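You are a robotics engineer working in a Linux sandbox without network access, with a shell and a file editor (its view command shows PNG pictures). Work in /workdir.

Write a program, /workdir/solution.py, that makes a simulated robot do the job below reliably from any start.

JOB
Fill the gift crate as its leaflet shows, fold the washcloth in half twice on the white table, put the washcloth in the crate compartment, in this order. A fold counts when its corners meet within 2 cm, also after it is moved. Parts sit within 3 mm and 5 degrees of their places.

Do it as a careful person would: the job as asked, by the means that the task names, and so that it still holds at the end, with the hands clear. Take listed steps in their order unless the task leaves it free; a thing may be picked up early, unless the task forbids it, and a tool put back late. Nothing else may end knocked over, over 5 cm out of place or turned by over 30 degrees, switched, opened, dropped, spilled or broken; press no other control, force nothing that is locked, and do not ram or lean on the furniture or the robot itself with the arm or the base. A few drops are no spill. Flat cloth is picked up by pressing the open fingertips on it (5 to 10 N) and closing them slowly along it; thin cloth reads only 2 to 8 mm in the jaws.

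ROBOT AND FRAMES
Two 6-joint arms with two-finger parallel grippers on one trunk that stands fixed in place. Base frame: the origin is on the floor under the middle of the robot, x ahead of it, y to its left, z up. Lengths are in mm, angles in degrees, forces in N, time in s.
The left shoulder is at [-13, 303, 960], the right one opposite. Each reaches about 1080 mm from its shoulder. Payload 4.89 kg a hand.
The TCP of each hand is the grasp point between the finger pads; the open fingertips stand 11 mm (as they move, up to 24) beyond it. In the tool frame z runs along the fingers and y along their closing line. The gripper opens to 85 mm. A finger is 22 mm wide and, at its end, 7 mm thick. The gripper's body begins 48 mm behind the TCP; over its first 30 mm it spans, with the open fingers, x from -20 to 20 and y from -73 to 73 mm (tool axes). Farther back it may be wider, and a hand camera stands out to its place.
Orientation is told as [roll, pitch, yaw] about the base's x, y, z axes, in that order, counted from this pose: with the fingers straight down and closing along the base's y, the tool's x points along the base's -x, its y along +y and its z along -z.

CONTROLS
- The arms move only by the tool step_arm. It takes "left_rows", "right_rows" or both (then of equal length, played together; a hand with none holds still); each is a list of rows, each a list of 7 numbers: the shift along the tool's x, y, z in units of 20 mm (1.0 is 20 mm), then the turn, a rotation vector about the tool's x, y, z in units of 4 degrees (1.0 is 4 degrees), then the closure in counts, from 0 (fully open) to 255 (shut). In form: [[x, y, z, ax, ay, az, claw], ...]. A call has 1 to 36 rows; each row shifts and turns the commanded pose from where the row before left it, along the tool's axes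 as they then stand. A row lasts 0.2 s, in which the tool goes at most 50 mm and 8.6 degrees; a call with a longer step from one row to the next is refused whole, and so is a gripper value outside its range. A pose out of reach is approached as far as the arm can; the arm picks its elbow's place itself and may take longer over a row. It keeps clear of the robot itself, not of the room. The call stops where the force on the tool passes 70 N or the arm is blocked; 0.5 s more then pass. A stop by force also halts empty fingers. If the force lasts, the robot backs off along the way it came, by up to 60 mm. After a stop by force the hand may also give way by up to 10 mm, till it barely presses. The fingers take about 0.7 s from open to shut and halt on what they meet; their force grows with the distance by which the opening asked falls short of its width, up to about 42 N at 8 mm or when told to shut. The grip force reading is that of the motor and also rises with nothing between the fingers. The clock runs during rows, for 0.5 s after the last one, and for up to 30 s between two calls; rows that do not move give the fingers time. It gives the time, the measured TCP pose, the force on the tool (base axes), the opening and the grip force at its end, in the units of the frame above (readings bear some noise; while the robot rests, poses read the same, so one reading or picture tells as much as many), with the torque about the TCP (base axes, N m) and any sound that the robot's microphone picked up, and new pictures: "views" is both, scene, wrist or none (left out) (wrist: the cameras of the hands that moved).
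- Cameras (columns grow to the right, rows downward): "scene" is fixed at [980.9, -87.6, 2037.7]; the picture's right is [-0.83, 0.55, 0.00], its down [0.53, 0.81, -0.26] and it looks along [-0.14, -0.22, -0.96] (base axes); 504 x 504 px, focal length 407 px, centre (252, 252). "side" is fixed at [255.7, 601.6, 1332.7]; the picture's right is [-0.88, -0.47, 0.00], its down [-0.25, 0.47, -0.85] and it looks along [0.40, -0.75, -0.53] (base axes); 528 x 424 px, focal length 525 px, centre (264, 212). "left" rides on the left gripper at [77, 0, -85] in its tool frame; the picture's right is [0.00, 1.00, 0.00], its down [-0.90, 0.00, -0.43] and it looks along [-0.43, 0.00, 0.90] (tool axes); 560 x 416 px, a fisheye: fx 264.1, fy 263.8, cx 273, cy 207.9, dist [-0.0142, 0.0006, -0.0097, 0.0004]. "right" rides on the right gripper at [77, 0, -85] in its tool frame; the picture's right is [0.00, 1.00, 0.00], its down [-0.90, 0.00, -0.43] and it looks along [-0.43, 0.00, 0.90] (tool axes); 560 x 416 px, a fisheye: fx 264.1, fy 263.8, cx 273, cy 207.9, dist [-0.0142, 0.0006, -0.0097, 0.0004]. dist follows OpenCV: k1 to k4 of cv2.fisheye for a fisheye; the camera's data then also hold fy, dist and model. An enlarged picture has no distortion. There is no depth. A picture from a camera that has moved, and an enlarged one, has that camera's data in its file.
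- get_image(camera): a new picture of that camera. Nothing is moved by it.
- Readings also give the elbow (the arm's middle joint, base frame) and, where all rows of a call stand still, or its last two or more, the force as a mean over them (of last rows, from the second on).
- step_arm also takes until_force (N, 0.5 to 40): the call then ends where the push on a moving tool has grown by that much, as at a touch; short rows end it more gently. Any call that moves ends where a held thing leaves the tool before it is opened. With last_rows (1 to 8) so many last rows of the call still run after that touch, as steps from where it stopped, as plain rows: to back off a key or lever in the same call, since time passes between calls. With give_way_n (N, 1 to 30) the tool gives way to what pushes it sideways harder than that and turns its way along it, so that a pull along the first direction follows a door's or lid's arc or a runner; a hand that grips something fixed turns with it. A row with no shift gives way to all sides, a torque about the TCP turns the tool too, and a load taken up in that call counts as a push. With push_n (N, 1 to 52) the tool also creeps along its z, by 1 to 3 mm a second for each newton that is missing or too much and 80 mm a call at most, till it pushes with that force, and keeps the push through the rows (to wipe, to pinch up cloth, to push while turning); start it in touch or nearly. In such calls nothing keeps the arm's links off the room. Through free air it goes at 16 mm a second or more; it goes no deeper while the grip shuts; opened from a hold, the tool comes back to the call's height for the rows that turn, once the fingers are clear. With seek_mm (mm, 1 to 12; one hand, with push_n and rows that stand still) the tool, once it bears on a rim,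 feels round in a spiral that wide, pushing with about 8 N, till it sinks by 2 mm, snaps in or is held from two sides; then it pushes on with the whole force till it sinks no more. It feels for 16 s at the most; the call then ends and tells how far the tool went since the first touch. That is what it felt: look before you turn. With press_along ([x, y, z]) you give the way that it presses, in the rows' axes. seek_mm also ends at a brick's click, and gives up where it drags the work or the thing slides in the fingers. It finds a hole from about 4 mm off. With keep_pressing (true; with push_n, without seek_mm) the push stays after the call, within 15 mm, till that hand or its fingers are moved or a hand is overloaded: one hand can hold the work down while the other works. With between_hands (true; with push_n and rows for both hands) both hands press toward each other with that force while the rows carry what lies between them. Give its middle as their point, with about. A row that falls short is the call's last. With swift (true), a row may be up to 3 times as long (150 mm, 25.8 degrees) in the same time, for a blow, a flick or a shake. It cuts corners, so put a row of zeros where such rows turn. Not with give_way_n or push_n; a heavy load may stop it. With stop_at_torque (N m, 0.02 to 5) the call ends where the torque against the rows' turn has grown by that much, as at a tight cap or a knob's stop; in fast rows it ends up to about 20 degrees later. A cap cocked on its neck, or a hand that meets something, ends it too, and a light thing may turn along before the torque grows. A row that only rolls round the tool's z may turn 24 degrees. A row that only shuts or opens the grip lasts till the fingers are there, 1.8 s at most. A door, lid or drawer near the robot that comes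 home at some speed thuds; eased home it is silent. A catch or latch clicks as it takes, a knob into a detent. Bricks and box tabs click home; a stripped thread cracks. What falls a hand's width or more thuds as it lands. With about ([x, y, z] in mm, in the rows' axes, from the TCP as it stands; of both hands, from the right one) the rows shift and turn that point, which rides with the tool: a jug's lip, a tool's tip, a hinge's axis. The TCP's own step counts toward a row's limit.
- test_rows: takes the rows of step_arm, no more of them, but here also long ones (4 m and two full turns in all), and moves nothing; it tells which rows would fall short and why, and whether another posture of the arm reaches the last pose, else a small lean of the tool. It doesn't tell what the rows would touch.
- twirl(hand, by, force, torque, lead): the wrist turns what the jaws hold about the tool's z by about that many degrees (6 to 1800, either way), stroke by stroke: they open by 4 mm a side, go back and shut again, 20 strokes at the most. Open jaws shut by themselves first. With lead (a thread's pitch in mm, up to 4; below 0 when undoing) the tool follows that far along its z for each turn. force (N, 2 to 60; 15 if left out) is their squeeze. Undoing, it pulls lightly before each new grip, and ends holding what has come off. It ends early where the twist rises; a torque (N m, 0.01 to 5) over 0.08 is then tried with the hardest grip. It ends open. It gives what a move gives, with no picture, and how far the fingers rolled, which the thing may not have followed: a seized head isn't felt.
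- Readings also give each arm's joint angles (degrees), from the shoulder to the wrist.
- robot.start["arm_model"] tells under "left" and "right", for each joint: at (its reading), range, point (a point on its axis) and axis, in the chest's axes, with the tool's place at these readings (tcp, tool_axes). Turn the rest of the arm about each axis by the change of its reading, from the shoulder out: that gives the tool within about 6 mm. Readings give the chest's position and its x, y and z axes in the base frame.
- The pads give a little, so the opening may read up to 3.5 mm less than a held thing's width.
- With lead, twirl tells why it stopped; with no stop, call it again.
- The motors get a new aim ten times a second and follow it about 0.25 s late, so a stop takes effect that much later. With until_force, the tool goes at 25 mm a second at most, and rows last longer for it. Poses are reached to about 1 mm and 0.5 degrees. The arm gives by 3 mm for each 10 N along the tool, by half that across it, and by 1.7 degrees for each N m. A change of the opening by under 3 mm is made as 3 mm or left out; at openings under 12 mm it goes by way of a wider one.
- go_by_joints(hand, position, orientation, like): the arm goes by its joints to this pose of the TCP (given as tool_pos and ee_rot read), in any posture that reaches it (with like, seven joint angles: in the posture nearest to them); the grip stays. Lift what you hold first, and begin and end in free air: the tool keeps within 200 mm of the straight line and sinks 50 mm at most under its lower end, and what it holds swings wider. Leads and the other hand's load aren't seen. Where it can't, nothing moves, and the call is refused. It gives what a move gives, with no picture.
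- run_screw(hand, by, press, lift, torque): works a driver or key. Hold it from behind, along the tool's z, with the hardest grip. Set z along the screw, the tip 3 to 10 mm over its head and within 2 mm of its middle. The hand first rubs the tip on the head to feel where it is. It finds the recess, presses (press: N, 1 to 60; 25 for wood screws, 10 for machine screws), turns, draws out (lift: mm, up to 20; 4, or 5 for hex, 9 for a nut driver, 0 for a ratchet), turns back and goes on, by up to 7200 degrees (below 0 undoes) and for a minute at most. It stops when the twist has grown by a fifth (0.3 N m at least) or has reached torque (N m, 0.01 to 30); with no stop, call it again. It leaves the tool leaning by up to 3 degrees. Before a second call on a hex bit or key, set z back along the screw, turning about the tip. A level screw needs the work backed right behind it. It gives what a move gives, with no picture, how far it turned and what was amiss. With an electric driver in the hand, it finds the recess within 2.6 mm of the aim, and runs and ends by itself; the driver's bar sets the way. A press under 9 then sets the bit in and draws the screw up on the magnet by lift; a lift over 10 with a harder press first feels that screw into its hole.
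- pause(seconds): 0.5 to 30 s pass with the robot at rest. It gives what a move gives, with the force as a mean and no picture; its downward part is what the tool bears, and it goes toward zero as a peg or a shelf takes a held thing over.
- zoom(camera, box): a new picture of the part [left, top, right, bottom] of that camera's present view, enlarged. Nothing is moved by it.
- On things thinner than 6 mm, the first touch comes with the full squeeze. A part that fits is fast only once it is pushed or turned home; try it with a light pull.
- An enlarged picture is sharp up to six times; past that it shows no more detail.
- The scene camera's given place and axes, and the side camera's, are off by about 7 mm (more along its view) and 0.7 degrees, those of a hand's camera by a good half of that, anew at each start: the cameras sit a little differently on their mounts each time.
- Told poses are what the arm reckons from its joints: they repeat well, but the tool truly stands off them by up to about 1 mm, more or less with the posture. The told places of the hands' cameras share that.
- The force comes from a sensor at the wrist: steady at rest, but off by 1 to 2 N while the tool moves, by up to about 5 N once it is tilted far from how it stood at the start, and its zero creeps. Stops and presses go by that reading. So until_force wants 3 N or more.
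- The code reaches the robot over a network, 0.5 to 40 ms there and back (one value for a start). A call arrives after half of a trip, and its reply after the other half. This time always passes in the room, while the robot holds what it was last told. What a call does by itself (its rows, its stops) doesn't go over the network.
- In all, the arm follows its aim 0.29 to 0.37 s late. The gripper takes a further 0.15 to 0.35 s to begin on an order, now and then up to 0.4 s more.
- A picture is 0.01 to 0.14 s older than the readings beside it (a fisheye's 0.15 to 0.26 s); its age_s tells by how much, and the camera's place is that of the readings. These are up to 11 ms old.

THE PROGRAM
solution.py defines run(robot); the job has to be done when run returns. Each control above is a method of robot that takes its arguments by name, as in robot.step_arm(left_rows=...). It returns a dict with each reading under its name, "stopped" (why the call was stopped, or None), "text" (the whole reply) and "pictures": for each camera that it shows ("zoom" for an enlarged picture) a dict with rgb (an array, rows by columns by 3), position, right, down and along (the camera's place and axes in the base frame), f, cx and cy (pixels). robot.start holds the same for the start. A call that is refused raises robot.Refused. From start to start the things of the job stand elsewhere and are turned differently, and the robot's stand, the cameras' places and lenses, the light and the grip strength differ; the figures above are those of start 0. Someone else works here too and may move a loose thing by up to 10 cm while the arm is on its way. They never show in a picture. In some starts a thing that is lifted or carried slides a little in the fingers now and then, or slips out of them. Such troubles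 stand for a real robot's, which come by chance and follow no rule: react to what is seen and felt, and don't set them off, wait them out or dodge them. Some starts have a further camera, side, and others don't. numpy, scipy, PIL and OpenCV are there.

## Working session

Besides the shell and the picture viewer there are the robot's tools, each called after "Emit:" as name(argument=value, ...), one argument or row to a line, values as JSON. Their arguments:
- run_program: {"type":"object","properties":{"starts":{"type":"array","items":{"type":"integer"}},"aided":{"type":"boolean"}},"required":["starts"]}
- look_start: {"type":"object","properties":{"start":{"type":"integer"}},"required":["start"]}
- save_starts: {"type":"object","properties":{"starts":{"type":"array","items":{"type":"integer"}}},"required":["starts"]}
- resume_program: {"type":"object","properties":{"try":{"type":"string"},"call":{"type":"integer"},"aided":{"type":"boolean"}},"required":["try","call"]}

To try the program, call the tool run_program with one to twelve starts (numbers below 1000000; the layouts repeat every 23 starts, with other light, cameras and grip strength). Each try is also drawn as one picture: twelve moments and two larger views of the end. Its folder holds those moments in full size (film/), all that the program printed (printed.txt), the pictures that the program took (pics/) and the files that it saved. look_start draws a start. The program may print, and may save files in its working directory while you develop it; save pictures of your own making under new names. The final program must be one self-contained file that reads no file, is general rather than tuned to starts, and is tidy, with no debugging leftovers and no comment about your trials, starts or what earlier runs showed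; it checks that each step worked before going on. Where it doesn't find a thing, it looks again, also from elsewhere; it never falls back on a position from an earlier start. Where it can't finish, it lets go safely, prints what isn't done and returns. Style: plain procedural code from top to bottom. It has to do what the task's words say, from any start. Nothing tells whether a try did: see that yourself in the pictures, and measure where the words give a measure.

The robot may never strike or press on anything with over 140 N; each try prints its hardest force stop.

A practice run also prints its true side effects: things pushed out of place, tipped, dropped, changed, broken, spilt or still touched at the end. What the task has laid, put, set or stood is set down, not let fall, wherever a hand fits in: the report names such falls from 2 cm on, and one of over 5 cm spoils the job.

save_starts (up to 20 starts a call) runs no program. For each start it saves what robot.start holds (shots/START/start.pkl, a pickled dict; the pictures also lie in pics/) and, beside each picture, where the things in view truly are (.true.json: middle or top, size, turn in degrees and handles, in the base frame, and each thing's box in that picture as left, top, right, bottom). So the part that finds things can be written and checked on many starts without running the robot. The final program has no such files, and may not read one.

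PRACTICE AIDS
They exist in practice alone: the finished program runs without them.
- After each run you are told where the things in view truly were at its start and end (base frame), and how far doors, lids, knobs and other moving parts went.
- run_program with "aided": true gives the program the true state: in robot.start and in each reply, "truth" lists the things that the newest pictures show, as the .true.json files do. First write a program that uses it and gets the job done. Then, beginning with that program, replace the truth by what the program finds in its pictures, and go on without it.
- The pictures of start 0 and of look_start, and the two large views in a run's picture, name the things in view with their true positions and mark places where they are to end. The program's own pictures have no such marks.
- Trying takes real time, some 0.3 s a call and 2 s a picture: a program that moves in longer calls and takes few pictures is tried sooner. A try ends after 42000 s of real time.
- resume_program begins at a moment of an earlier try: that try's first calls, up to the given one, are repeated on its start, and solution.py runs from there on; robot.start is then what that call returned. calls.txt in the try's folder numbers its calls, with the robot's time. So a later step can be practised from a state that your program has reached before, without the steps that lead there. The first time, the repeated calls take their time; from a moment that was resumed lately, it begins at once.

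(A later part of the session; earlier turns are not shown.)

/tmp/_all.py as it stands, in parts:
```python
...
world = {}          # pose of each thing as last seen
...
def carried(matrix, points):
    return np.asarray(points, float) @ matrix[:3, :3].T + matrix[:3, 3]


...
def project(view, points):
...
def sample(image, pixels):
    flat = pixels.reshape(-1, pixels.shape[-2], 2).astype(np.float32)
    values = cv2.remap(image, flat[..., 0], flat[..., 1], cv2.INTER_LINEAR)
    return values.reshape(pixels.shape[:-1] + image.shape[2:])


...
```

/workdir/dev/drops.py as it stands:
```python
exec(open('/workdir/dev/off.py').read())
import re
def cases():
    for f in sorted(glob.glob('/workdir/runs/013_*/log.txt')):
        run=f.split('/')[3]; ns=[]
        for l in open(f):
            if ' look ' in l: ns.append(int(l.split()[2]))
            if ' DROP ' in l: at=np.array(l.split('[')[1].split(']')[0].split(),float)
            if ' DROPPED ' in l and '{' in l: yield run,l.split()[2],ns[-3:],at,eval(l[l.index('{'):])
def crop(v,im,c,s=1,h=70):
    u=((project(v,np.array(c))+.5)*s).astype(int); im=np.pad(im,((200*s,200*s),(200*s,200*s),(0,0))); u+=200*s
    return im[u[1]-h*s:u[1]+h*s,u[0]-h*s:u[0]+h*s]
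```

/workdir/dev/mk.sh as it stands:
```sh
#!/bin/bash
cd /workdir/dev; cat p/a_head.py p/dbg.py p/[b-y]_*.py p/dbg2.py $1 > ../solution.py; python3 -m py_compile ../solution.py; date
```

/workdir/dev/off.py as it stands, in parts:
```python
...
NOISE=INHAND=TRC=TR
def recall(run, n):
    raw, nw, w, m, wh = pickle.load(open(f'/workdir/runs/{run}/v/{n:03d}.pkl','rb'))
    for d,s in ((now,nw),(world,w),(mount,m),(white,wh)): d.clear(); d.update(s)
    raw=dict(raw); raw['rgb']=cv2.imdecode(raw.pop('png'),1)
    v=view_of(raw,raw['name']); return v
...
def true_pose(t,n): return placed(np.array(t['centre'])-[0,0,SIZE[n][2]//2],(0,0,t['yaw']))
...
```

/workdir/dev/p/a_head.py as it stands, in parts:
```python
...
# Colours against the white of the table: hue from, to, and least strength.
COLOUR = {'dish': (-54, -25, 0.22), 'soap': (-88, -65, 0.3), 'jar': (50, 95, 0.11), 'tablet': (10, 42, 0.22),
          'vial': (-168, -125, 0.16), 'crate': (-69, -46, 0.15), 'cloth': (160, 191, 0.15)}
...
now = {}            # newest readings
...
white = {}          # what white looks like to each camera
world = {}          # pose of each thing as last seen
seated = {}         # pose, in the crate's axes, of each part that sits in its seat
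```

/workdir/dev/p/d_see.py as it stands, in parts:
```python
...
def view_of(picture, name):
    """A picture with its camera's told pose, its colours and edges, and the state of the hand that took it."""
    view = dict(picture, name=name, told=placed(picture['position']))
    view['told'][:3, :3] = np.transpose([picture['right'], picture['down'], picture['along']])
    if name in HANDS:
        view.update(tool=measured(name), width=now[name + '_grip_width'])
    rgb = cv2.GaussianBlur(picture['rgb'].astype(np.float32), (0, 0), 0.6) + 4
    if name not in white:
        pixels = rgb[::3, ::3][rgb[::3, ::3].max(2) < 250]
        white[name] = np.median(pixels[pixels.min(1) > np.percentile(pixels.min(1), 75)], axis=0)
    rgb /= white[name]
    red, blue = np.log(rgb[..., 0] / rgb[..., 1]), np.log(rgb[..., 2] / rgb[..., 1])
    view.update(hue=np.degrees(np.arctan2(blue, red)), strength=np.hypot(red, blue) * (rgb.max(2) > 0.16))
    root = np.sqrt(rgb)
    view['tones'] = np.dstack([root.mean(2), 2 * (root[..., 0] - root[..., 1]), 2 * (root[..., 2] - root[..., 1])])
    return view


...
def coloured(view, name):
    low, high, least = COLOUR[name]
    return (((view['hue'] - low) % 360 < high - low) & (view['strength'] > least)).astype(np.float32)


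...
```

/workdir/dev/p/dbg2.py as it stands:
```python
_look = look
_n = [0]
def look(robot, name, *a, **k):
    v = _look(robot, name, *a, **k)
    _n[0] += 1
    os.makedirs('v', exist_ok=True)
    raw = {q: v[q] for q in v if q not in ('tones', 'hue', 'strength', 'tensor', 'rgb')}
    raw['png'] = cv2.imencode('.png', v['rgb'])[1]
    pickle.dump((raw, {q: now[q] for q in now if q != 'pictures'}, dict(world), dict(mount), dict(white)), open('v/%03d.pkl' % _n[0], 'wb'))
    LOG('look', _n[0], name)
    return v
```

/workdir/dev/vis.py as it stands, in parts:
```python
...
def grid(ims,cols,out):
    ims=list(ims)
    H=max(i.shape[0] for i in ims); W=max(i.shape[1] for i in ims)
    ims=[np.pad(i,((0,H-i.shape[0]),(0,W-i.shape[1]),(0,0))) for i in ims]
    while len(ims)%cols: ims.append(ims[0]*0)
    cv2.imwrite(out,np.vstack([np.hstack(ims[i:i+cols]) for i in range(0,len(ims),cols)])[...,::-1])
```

View /tmp/a.png

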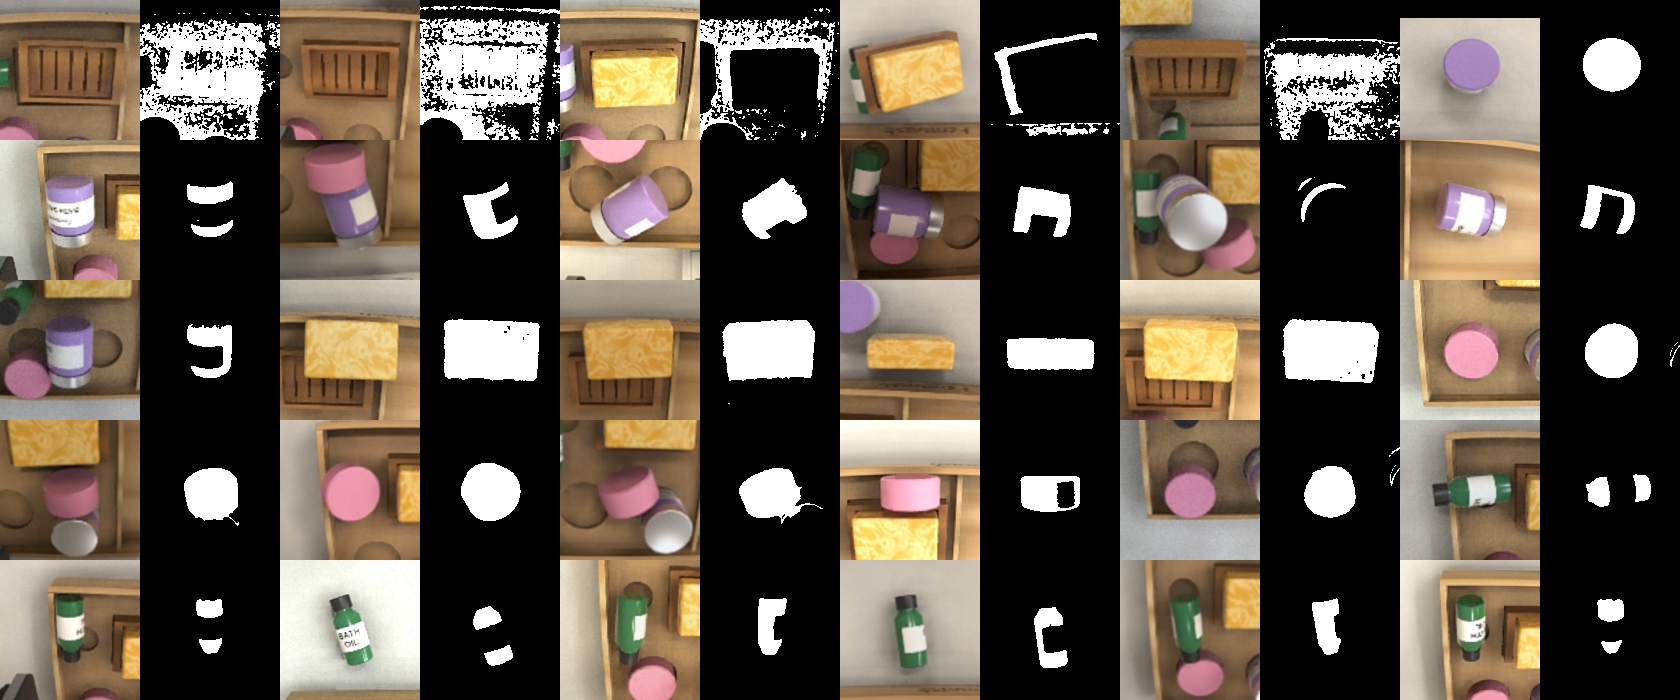

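```bash
cd /workdir/dev; cat > /tmp/t.py <<'E'
exec(open('/workdir/dev/off.py').read())
for k in list(range(12))+list(range(23,35)):
    run=f'{"012" if k<12 else "013"}_start{k}'
    L=open(f'/workdir/runs/{run}/log.txt').read().split('\n')
    i=[i for i,l in enumerate(L) if 'seat view dish' in l][0]
    v=recall(run,int([x for x in L[:i] if ' look ' in x][-1].split()[2]))
    g=lambda x0,x1,y0,y1,z: np.array([(x,y,z) for x in np.linspace(x0,x1,12) for y in np.linspace(y0,y1,12)])
    hb=cv2.GaussianBlur(v['hue'],(0,0),1.5)
    H=lambda P:np.percentile(sample(hb,project(v,carried(world['crate'],P))),[3,50,97]).round().astype(int)
    print(k,'dish',H(g(-62,-18,-112,-36,30)),'insert',H(g(0,85,-165,-30,20)),'floor',H(g(-60,60,0,60,6)),'wall',H(g(-98,-96,-150,0,34)),end=' ## ' if k%2==0 else '\n')
E
python3 /tmp/t.py
```

```text
0 dish [-57 -53 -49] insert [-59 -58 -55] floor [-62 -59 -58] wall [-62 -60 -58] ## 1 dish [-57 -54 -50] insert [-58 -56 -54] floor [-60 -59 -57] wall [-60 -60 -58]
2 dish [-56 -53 -49] insert [-57 -55 -53] floor [-60 -59 -56] wall [-60 -59 -58] ## 3 dish [-55 -53 -49] insert [-56 -54 -53] floor [-60 -59 -55] wall [-59 -58 -56]
4 dish [-57 -53 -49] insert [-55 -54 -53] floor [-61 -59 -56] wall [-58 -57 -55] ## 5 dish [-57 -53 -49] insert [-57 -55 -54] floor [-61 -59 -56] wall [-60 -59 -58]
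6 dish [-57 -52 -48] insert [-59 -56 -53] floor [-60 -58 -57] wall [-59 -58 -57] ## 7 dish [-55 -51 -48] insert [-58 -55 -53] floor [-59 -58 -56] wall [-60 -59 -57]
8 dish [-55 -51 -47] insert [-57 -54 -52] floor [-59 -58 -55] wall [-60 -58 -56] ## 9 dish [-56 -52 -47] insert [-55 -54 -53] floor [-59 -56 -53] wall [-57 -56 -55]
10 dish [-55 -50 -43] insert [-59 -57 -55] floor [-61 -57 -52] wall [-59 -57 -54] ## 11 dish [-53 -48 -41] insert [-60 -56 -53] floor [-60 -58 -54] wall [-60 -57 -54]
23 dish [-56 -52 -48] insert [-59 -57 -54] floor [-62 -58 -57] wall [-58 -57 -55]
24 dish [-55 -51 -45] insert [-56 -54 -53] floor [-61 -58 -56] wall [-58 -57 -55] ## 25 dish [-54 -48 -42] insert [-59 -57 -52] floor [-58 -56 -51] wall [-59 -56 -52]
26 dish [-55 -53 -49] insert [-56 -54 -52] floor [-60 -58 -56] wall [-59 -57 -56] ## 27 dish [-55 -49 -41] insert [-60 -57 -54] floor [-60 -57 -50] wall [-59 -57 -53]
28 dish [-55 -51 -46] insert [-56 -55 -50] floor [-61 -59 -57] wall [-58 -56 -54] ## 29 dish [-57 -53 -49] insert [-60 -58 -55] floor [-74 -60 -58] wall [-61 -60 -58]
30 dish [-52 -47 -40] insert [-57 -54 -49] floor [-59 -57 -52] wall [-55 -54 -52] ## 31 dish [-56 -52 -49] insert [-57 -55 -53] floor [-61 -60 -57] wall [-60 -59 -58]
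32 dish [-55 -51 -48] insert [-56 -55 -52] floor [-59 -58 -55] wall [-53 -51 -49] ## 33 dish [-56 -49 -42] insert [-59 -57 -54] floor [-70 -58 -51] wall [-59 -57 -55]
34 dish [-56 -52 -48] insert [-59 -56 -53] floor [-59 -58 -56] wall [-61 -59 -57] ## 
```

```bash
cd /workdir/dev; cat > /tmp/t.py <<'E'
exec(open('/workdir/dev/drops.py').read())
ims=[]
for run,n,ns,at,t in cases():
    if n!='dish': continue
    for j in (0,1):
        v=recall(run,ns[j]); red=cv2.GaussianBlur(v['strength']*np.cos(np.radians(v['hue'])),(0,0),1.0)
        ims.append(crop(v,cv2.applyColorMap(np.clip(red*350,0,255).astype(np.uint8),cv2.COLORMAP_TURBO)[...,::-1],t['centre'],h=110))
for k in (1,3,8,10):
    v=recall(f'012_start{k}',2); red=cv2.GaussianBlur(v['strength']*np.cos(np.radians(v['hue'])),(0,0),1.0)
    ims.append(cv2.resize(cv2.applyColorMap(np.clip(red*350,0,255).astype(np.uint8),cv2.COLORMAP_TURBO)[...,::-1],(220,163)))
grid(ims,7,'/tmp/a.png')
E
python3 /tmp/t.py
```

```text
(no output)
```

View /tmp/a.png

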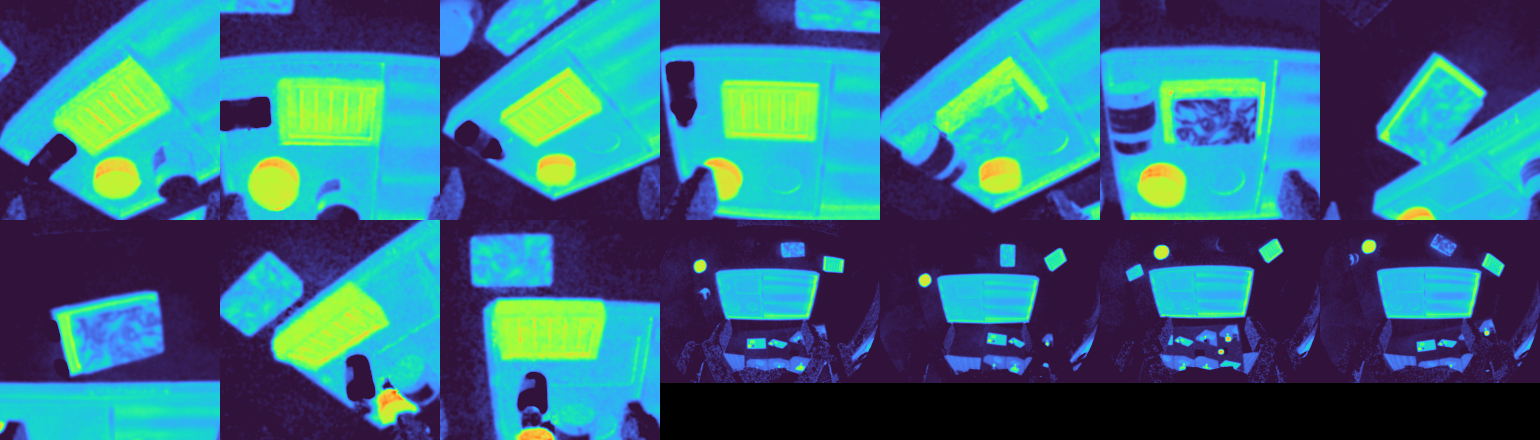

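```bash
cd /workdir/dev; python3 - <<'E'
def sub(f,a,b,cnt=1):
    s=open(f).read(); assert a in s,(f,a); open(f,'w').write(s.replace(a,b) if cnt==0 else s.replace(a,b,cnt))
sub('p/a_head.py',"'dish': (-54, -25, 0.22)","'dish': (-62, -25, 0.22)")
sub('p/a_head.py',"world = {}  ","wood = {}           # how red the crate's wood looks to each camera\nworld = {}  ")
sub('p/d_see.py',"""    root = np.sqrt(rgb)
""","""    view['red'] = cv2.GaussianBlur(red, (0, 0), 1)
    if name not in wood and coloured(view, 'crate').mean() > 0.02:
        wood[name] = np.median(red[coloured(view, 'crate') > 0])
    root = np.sqrt(rgb)
""")
sub('p/d_see.py',"""    return (((view['hue'] - low) % 360 < high - low) & (view['strength'] > least)).astype(np.float32)
""","""    mask = ((view['hue'] - low) % 360 < high - low) & (view['strength'] > least)
    if name == 'dish':
        mask &= view['red'] > 1.3 * wood.get(view['name'], 0)
    return mask.astype(np.float32)
""")
sub('p/dbg2.py',"'strength', ","'strength', 'red', ")
sub('off.py',"def recall(run, n):\n","""_last=[None]
def recall(run, n):
    if _last[0]!=run:
        _last[0]=run; wood.clear()
        for i in (1,2): _recall(run,i)
    return _recall(run,n)
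def _recall(run, n):
""")
E
cat > /tmp/t.py <<'E'
exec(open('/workdir/dev/off.py').read())
for k in list(range(12))+list(range(23,35)):
    run=f'{"012" if k<12 else "013"}_start{k}'
    L=open(f'/workdir/runs/{run}/log.txt').read().split('\n')
    def at(key):
        i=[i for i,l in enumerate(L) if key in l][0]; return recall(run,int([x for x in L[:i] if ' look ' in x][-1].split()[2]))
    g=lambda x0,x1,y0,y1,z: np.array([(x,y,z) for x in np.linspace(x0,x1,12) for y in np.linspace(y0,y1,12)])
    H=lambda v,M,P,q:(np.percentile(sample(v['red'],project(v,carried(M,P))),q)/wood['right']).round(2)
    v=recall(run,2); t=[t for t in now['truth'] if 'dish' in t['name']]; a=H(v,true_pose(t[0],'dish'),g(-35,35,-20,20,18),[10,50]) if t else None
    v=at('seat view dish'); C=world['crate']
    print(k,'%.2f'%wood['right'],'table',a,'seat',H(v,C,g(-62,-18,-112,-36,30),[10,50]),'insert',H(v,C,g(0,85,-165,-30,20),[50,97]),end=' ## ' if k%2==0 else '\n')
E
python3 /tmp/t.py
```

```text
0 0.18 table [1.36 1.43] seat [1.81 1.9 ] insert [1.   1.16] ## 1 0.19 table [1.25 1.34] seat [1.82 1.91] insert [1.02 1.19]
2 0.19 table [1.23 1.38] seat [1.77 1.85] insert [1.05 1.13] ## 3 0.19 table [1.29 1.36] seat [1.77 1.84] insert [1.06 1.16]
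4 0.20 table [1.23 1.35] seat [1.62 1.71] insert [0.98 1.05] ## 5 0.20 table [1.51 1.65] seat [1.69 1.8 ] insert [1.04 1.12]
6 0.19 table [1.24 1.31] seat [1.86 2.  ] insert [1.05 1.23] ## 7 0.18 table [1.51 1.58] seat [1.84 1.94] insert [1.06 1.22]
8 0.19 table [1.38 1.47] seat [1.71 1.8 ] insert [1.04 1.22] ## 9 0.20 table [1.43 1.56] seat [1.62 1.71] insert [1.01 1.11]
10 0.18 table [1.27 1.41] seat [1.57 1.7 ] insert [1.   1.28] ## 11 0.18 table [1.36 1.48] seat [1.58 1.71] insert [1.03 1.34]
23 0.18 table [1.26 1.39] seat [1.84 1.96] insert [1.02 1.62]
24 0.20 table [1.58 1.68] seat [1.61 1.72] insert [1.02 1.26] ## 25 0.19 table [1.21 1.36] seat [1.59 1.73] insert [1.01 1.27]
26 0.19 table [1.35 1.42] seat [1.77 1.85] insert [1.05 1.12] ## 27 0.18 table [1.14 1.32] seat [1.53 1.7 ] insert [0.99 1.42]
28 0.20 table [1.5  1.67] seat [1.64 1.74] insert [1.01 1.28] ## 29 0.19 table [1.22 1.31] seat [1.71 1.83] insert [1.   1.21]
30 0.20 table [1.45 1.53] seat [1.51 1.64] insert [1.02 1.55] ## 31 0.19 table [1.42 1.51] seat [1.75 1.84] insert [1.04 1.19]
32 0.19 table [1.25 1.32] seat [1.74 1.84] insert [1.03 1.76] ## 33 0.18 table [1.19 1.27] seat [1.5  1.62] insert [1.  1.4]
34 0.19 table [1.36 1.47] seat [1.78 1.9 ] insert [1.   1.17] ## 
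```

```bash
cd /workdir/dev; ls -la . p; cat mk.sh; cat p/a_head.py p/b_geom.py p/c_move.py
```

```text
.:
total 100
drwxr-xr-x 3 agent agent  4096 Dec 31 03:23 .
drwxr-xr-x 8 agent agent  4096 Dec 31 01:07 ..
-rw-r--r-- 1 agent agent  1105 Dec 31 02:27 bench.py
-rw-r--r-- 1 agent agent   626 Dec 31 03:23 drops.py
-rw-r--r-- 1 agent agent  1001 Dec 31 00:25 e1.py
-rw-r--r-- 1 agent agent   395 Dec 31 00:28 e2.py
-rw-r--r-- 1 agent agent  1312 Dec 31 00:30 e3.py
-rw-r--r-- 1 agent agent  2592 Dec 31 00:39 e4.py
-rw-r--r-- 1 agent agent  5616 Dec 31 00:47 e5.py
-rw-r--r-- 1 agent agent  3064 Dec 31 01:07 e6.py
-rw-r--r-- 1 agent agent  6023 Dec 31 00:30 lib0.py
-rw-r--r-- 1 agent agent 11169 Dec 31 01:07 lib1.py
-rwxr-xr-x 1 agent agent   141 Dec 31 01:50 mk.sh
-rwxr-xr-x 1 agent agent   747 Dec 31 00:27 mont.py
-rw-r--r-- 1 agent agent  2069 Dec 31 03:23 off.py
drwxr-xr-x 2 agent agent  4096 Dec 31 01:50 p
-rwxr-xr-x 1 agent agent   203 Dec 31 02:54 sh.sh
-rw-r--r-- 1 agent agent  1428 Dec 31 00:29 vis.py
-rw-r--r-- 1 agent agent  2353 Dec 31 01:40 x1.py
-rw-r--r-- 1 agent agent   350 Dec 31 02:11 x2.py
-rw-r--r-- 1 agent agent  1524 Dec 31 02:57 x3.py

p:
total 64
drwxr-xr-x 2 agent agent  4096 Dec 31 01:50 .
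drwxr-xr-x 3 agent agent  4096 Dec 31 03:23 ..
-rw-r--r-- 1 agent agent  2353 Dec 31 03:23 a_head.py
-rw-r--r-- 1 agent agent  3126 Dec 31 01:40 b_geom.py
-rw-r--r-- 1 agent agent  2798 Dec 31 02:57 c_move.py
-rw-r--r-- 1 agent agent  8176 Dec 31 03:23 d_see.py
-rw-r--r-- 1 agent agent  1213 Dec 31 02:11 dbg.py
-rw-r--r-- 1 agent agent   471 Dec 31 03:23 dbg2.py
-rw-r--r-- 1 agent agent 11024 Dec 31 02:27 e_fit.py
-rw-r--r-- 1 agent agent  3911 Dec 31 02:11 f_plan.py
-rw-r--r-- 1 agent agent 10821 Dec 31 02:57 g_parts.py
#!/bin/bash
cd /workdir/dev; cat p/a_head.py p/dbg.py p/[b-y]_*.py p/dbg2.py $1 > ../solution.py; python3 -m py_compile ../solution.py; date
"""Fills the gift crate, folds the washcloth twice and lays it into the crate's compartment.

A hand's pose is [x, y, z, yaw, roll, tilt]: the TCP, the heading across the closing line, and the leans about that
heading and about the closing line. A thing's pose is a 4 x 4 matrix with its origin in the middle of its foot.
"""
import cv2
import numpy as np
from scipy.spatial.transform import Rotation

HANDS = ('left', 'right')
SIDE = {'left': 1, 'right': -1}
UP = np.array([0.0, 0.0, 1.0])
RISE = np.array([0.0, 0.0, 1.0, 0.0, 0.0, 0.0])
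DOWN = np.diag([-1.0, 1.0, -1.0])
TABLE = 740.0       # height of the white table
WALL = 322.0        # the room's wall runs this far to the right of the crate's middle
STRETCH = 785.0     # longest span from shoulder to wrist that is planned with

# The parts in the leaflet's order: size, height at which each is gripped, and its seat in the crate's axes.
SIZE = {'dish': (90, 56, 20), 'soap': (72, 45, 25), 'jar': (42, 42, 56), 'tablet': (48, 48, 24), 'vial': (26, 26, 64)}
GRIP_AT = {'dish': 15, 'soap': 17, 'jar': 38, 'tablet': 17, 'vial': 37}
SEAT = {'dish': (-40, -74, 12), 'jar': (46, -60, 12), 'tablet': (46, -132, 12), 'vial': (-40, -148, 12)}
DRUMS = {'jar': ((0, 44, 21), (44, 55.4, 20.7)), 'tablet': ((0, 23.4, 23.8),), 'vial': ((0, 44, 13), (52, 64, 9))}

# The crate's walls, divider, insert and floor: x from, to, y from, to, and height.
CRATE = ((-100, -94, -180, 180, 34), (94, 100, -180, 180, 34), (-100, 100, -180, -174, 34), (-100, 100, 174, 180, 34),
         (-94, 94, -20, -15, 26), (-94, 94, -174, -20, 20), (-94, 94, -15, 174, 6))

# Colours against the white of the table: hue from, to, and least strength.
COLOUR = {'dish': (-62, -25, 0.22), 'soap': (-88, -65, 0.3), 'jar': (50, 95, 0.11), 'tablet': (10, 42, 0.22),
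          'vial': (-168, -125, 0.16), 'crate': (-69, -46, 0.15), 'cloth': (160, 191, 0.15)}

aim = {}            # pose that each hand was last sent to
jaws = {}           # commanded opening of each hand
now = {}            # newest readings
mount = {}          # how each camera sits off its told pose
white = {}          # what white looks like to each camera
wood = {}           # how red the crate's wood looks to each camera
world = {}          # pose of each thing as last seen
seated = {}         # pose, in the crate's axes, of each part that sits in its seat


# ---------------------------------------------------------------- geometry

def unit(v):
    return v / np.maximum(np.linalg.norm(v, axis=-1, keepdims=True), 1e-9)


def heading(v):
    return np.degrees(np.arctan2(v[1], v[0]))


def toward(angle):
    return np.array([np.cos(np.radians(angle)), np.sin(np.radians(angle)), 0.0])


def wrapped(angle, period=360):
    return (angle + period / 2) % period - period / 2


def placed(position, turn=(0, 0, 0)):
    """The 4 x 4 matrix of a position and a rotation vector in degrees."""
    matrix = np.eye(4)
    matrix[:3, :3] = Rotation.from_rotvec(turn, degrees=True).as_matrix()
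    matrix[:3, 3] = position
    return matrix


def carried(matrix, points):
    return np.asarray(points, float) @ matrix[:3, :3].T + matrix[:3, 3]


def frame(pose):
    matrix = placed(pose[:3])
    matrix[:3, :3] = Rotation.from_euler('ZXY', [pose[3], pose[4], -pose[5]], degrees=True).as_matrix() @ DOWN
    return matrix


def pose_of(matrix):
    yaw, roll, pitch = Rotation.from_matrix(matrix[:3, :3] @ DOWN).as_euler('ZXY', degrees=True)
    return np.array([*matrix[:3, 3], yaw, roll, -pitch])


def tip_length(width):
    return np.interp(width, [0, 20, 40, 60, 85], [24, 23.6, 22, 18.5, 11])


def tip_pose(point, yaw, roll=0, tilt=0, width=0):
    """The pose that has the middle between the fingertips at the point."""
    pose = np.array([*point, yaw, roll, tilt], float)
    pose[:3] -= tip_length(width) * frame(pose)[:3, 2]
    return pose


def hand_points(width):
    """Points on the skin of the fingers, the gripper's body and its camera, in tool axes."""
    tip = tip_length(width)
    fingers = [(x * half, side * (width / 2 + y * thick), tip - back)
               for back, half, thick in ((0, 11, 7), (9, 11, 8), (18, 11, 10), (28, 13, 15), (38, 14, 22), (50, 20, 32))
               for x in (-1, 0, 1) for y in (0, 1) for side in (-1, 1)]
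    body = [(x * deep, y * wide, z) for z, deep, wide in ((-48, 20, 66), (-78, 38, 66), (-120, 42, 42))
            for x in (-1, 0, 1) for y in (-1, -0.5, 0, 0.5, 1)]
    camera = [(x, y, z) for x in (55, 100) for y in (-24, 0, 24) for z in (-72, -115)]
    return np.array(fingers + body + camera)


OPEN_HAND = hand_points(70)


def arm_layout(hand, pose):
    """For a pose: the span from shoulder to wrist, the last joint's angle, and the gap between arm and wall."""
    tool = frame(pose)
    shoulder = np.array([60.0, 420.0 * SIDE[hand], 960.0])
    wrist = tool[:3, 3] - 242 * tool[:3, 2]
    swing = heading(wrist - shoulder) + SIDE[hand] * np.degrees(np.arcsin(134 / np.hypot(*(wrist - shoulder)[:2])))
    across = toward(swing + 90)
    forearm = wrist - 100 * unit(np.cross(tool[:3, 2], across)) + SIDE[hand] * 134 * across
    rightmost = min(forearm[1] - 70, wrist[1] - 62, carried(tool, OPEN_HAND)[:, 1].min())
    gap = rightmost - world['crate'][1, 3] + WALL if 'crate' in world else np.inf
    return np.linalg.norm(forearm - shoulder), swing - pose[3], gap


def reachable(hand, pose):
    span, last_joint, gap = arm_layout(hand, pose)
    return span < STRETCH and abs(last_joint) < 160 and gap > 0


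# ---------------------------------------------------------------- motion

def measured(hand):
    turn = Rotation.from_euler('xyz', now[hand + '_ee_rot'], degrees=True).as_matrix() @ DOWN
    matrix = placed(now[hand + '_tool_pos'])
    matrix[:3, :3] = turn
    return matrix


def here(hand):
    pose = pose_of(measured(hand))
    pose[3] = aim[hand][3] + wrapped(pose[3] - aim[hand][3])
    return pose


def closure(width):
    return float(np.clip((85 - width) * 3, 0, 255))


def rows_through(hand, poses):
    rows, before = [], measured(hand)
    for pose in poses:
        step = np.linalg.inv(before) @ frame(pose)
        turn = Rotation.from_matrix(step[:3, :3]).as_rotvec(degrees=True)
        rows.append([*map(float, step[:3, 3] / 20), *map(float, turn / 4), closure(jaws[hand])])
        before = frame(pose)
    return rows


def off_wall(hand, pose):
    pose = np.array(pose, float)
    for _ in range(3):
        pose[1] += max(0, -arm_layout(hand, pose)[2])
    return pose


def move(robot, *legs, step=40, width=None, **options):
    """Moves the hands through legs of the form {hand: pose}. Tells whether they got there without a stop."""
    hands = list(legs[0])
    ways = {hand: [here(hand)] for hand in hands}
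    for leg in legs:
        begin = {hand: ways[hand][-1] for hand in hands}
        change = np.array([leg[hand] - begin[hand] for hand in hands])
        count = max(np.linalg.norm(change[:, :3], axis=1).max() / step, np.linalg.norm(change[:, 3:], axis=1).max() / 7)
        count = max(1, int(np.ceil(count)))
        for hand, total in zip(hands, change):
            ways[hand] += [off_wall(hand, begin[hand] + total * (i + 1) / count) for i in range(count)]
    if width is not None:
        jaws.update({hand: width for hand in hands})
    for first in range(1, len(ways[hands[0]]), 36):
        chunk = {hand: ways[hand][first:first + 36] for hand in hands}
        now.update(robot.step_arm(**{hand + '_rows': rows_through(hand, chunk[hand]) for hand in hands}, **options))
        aim.update({hand: chunk[hand][-1] for hand in hands})
        astray = any(np.linalg.norm(here(hand)[:3] - aim[hand][:3]) > 20 for hand in hands)
        LOG('move', [(h[0], aim[h].round(1).tolist(), (here(h) - aim[h]).round(1).tolist(), now[h + '_force'], now[h + '_moment'], now[h + '_grip_width']) for h in hands], (now['stopped'] or '')[:70], 'ASTRAY' * astray, NOISE())
        if now['stopped'] or astray:
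            return False
    return True


def grip(robot, hands, width):
    jaws.update({hand: width for hand in hands})
    now.update(robot.step_arm(**{hand + '_rows': [[0, 0, 0, 0, 0, 0, closure(width)]] * 3 for hand in hands}))
    LOG('grip', width, [(now[h + '_grip_width'], now[h + '_grip_force'], now[h + '_force']) for h in hands], NOISE())
```

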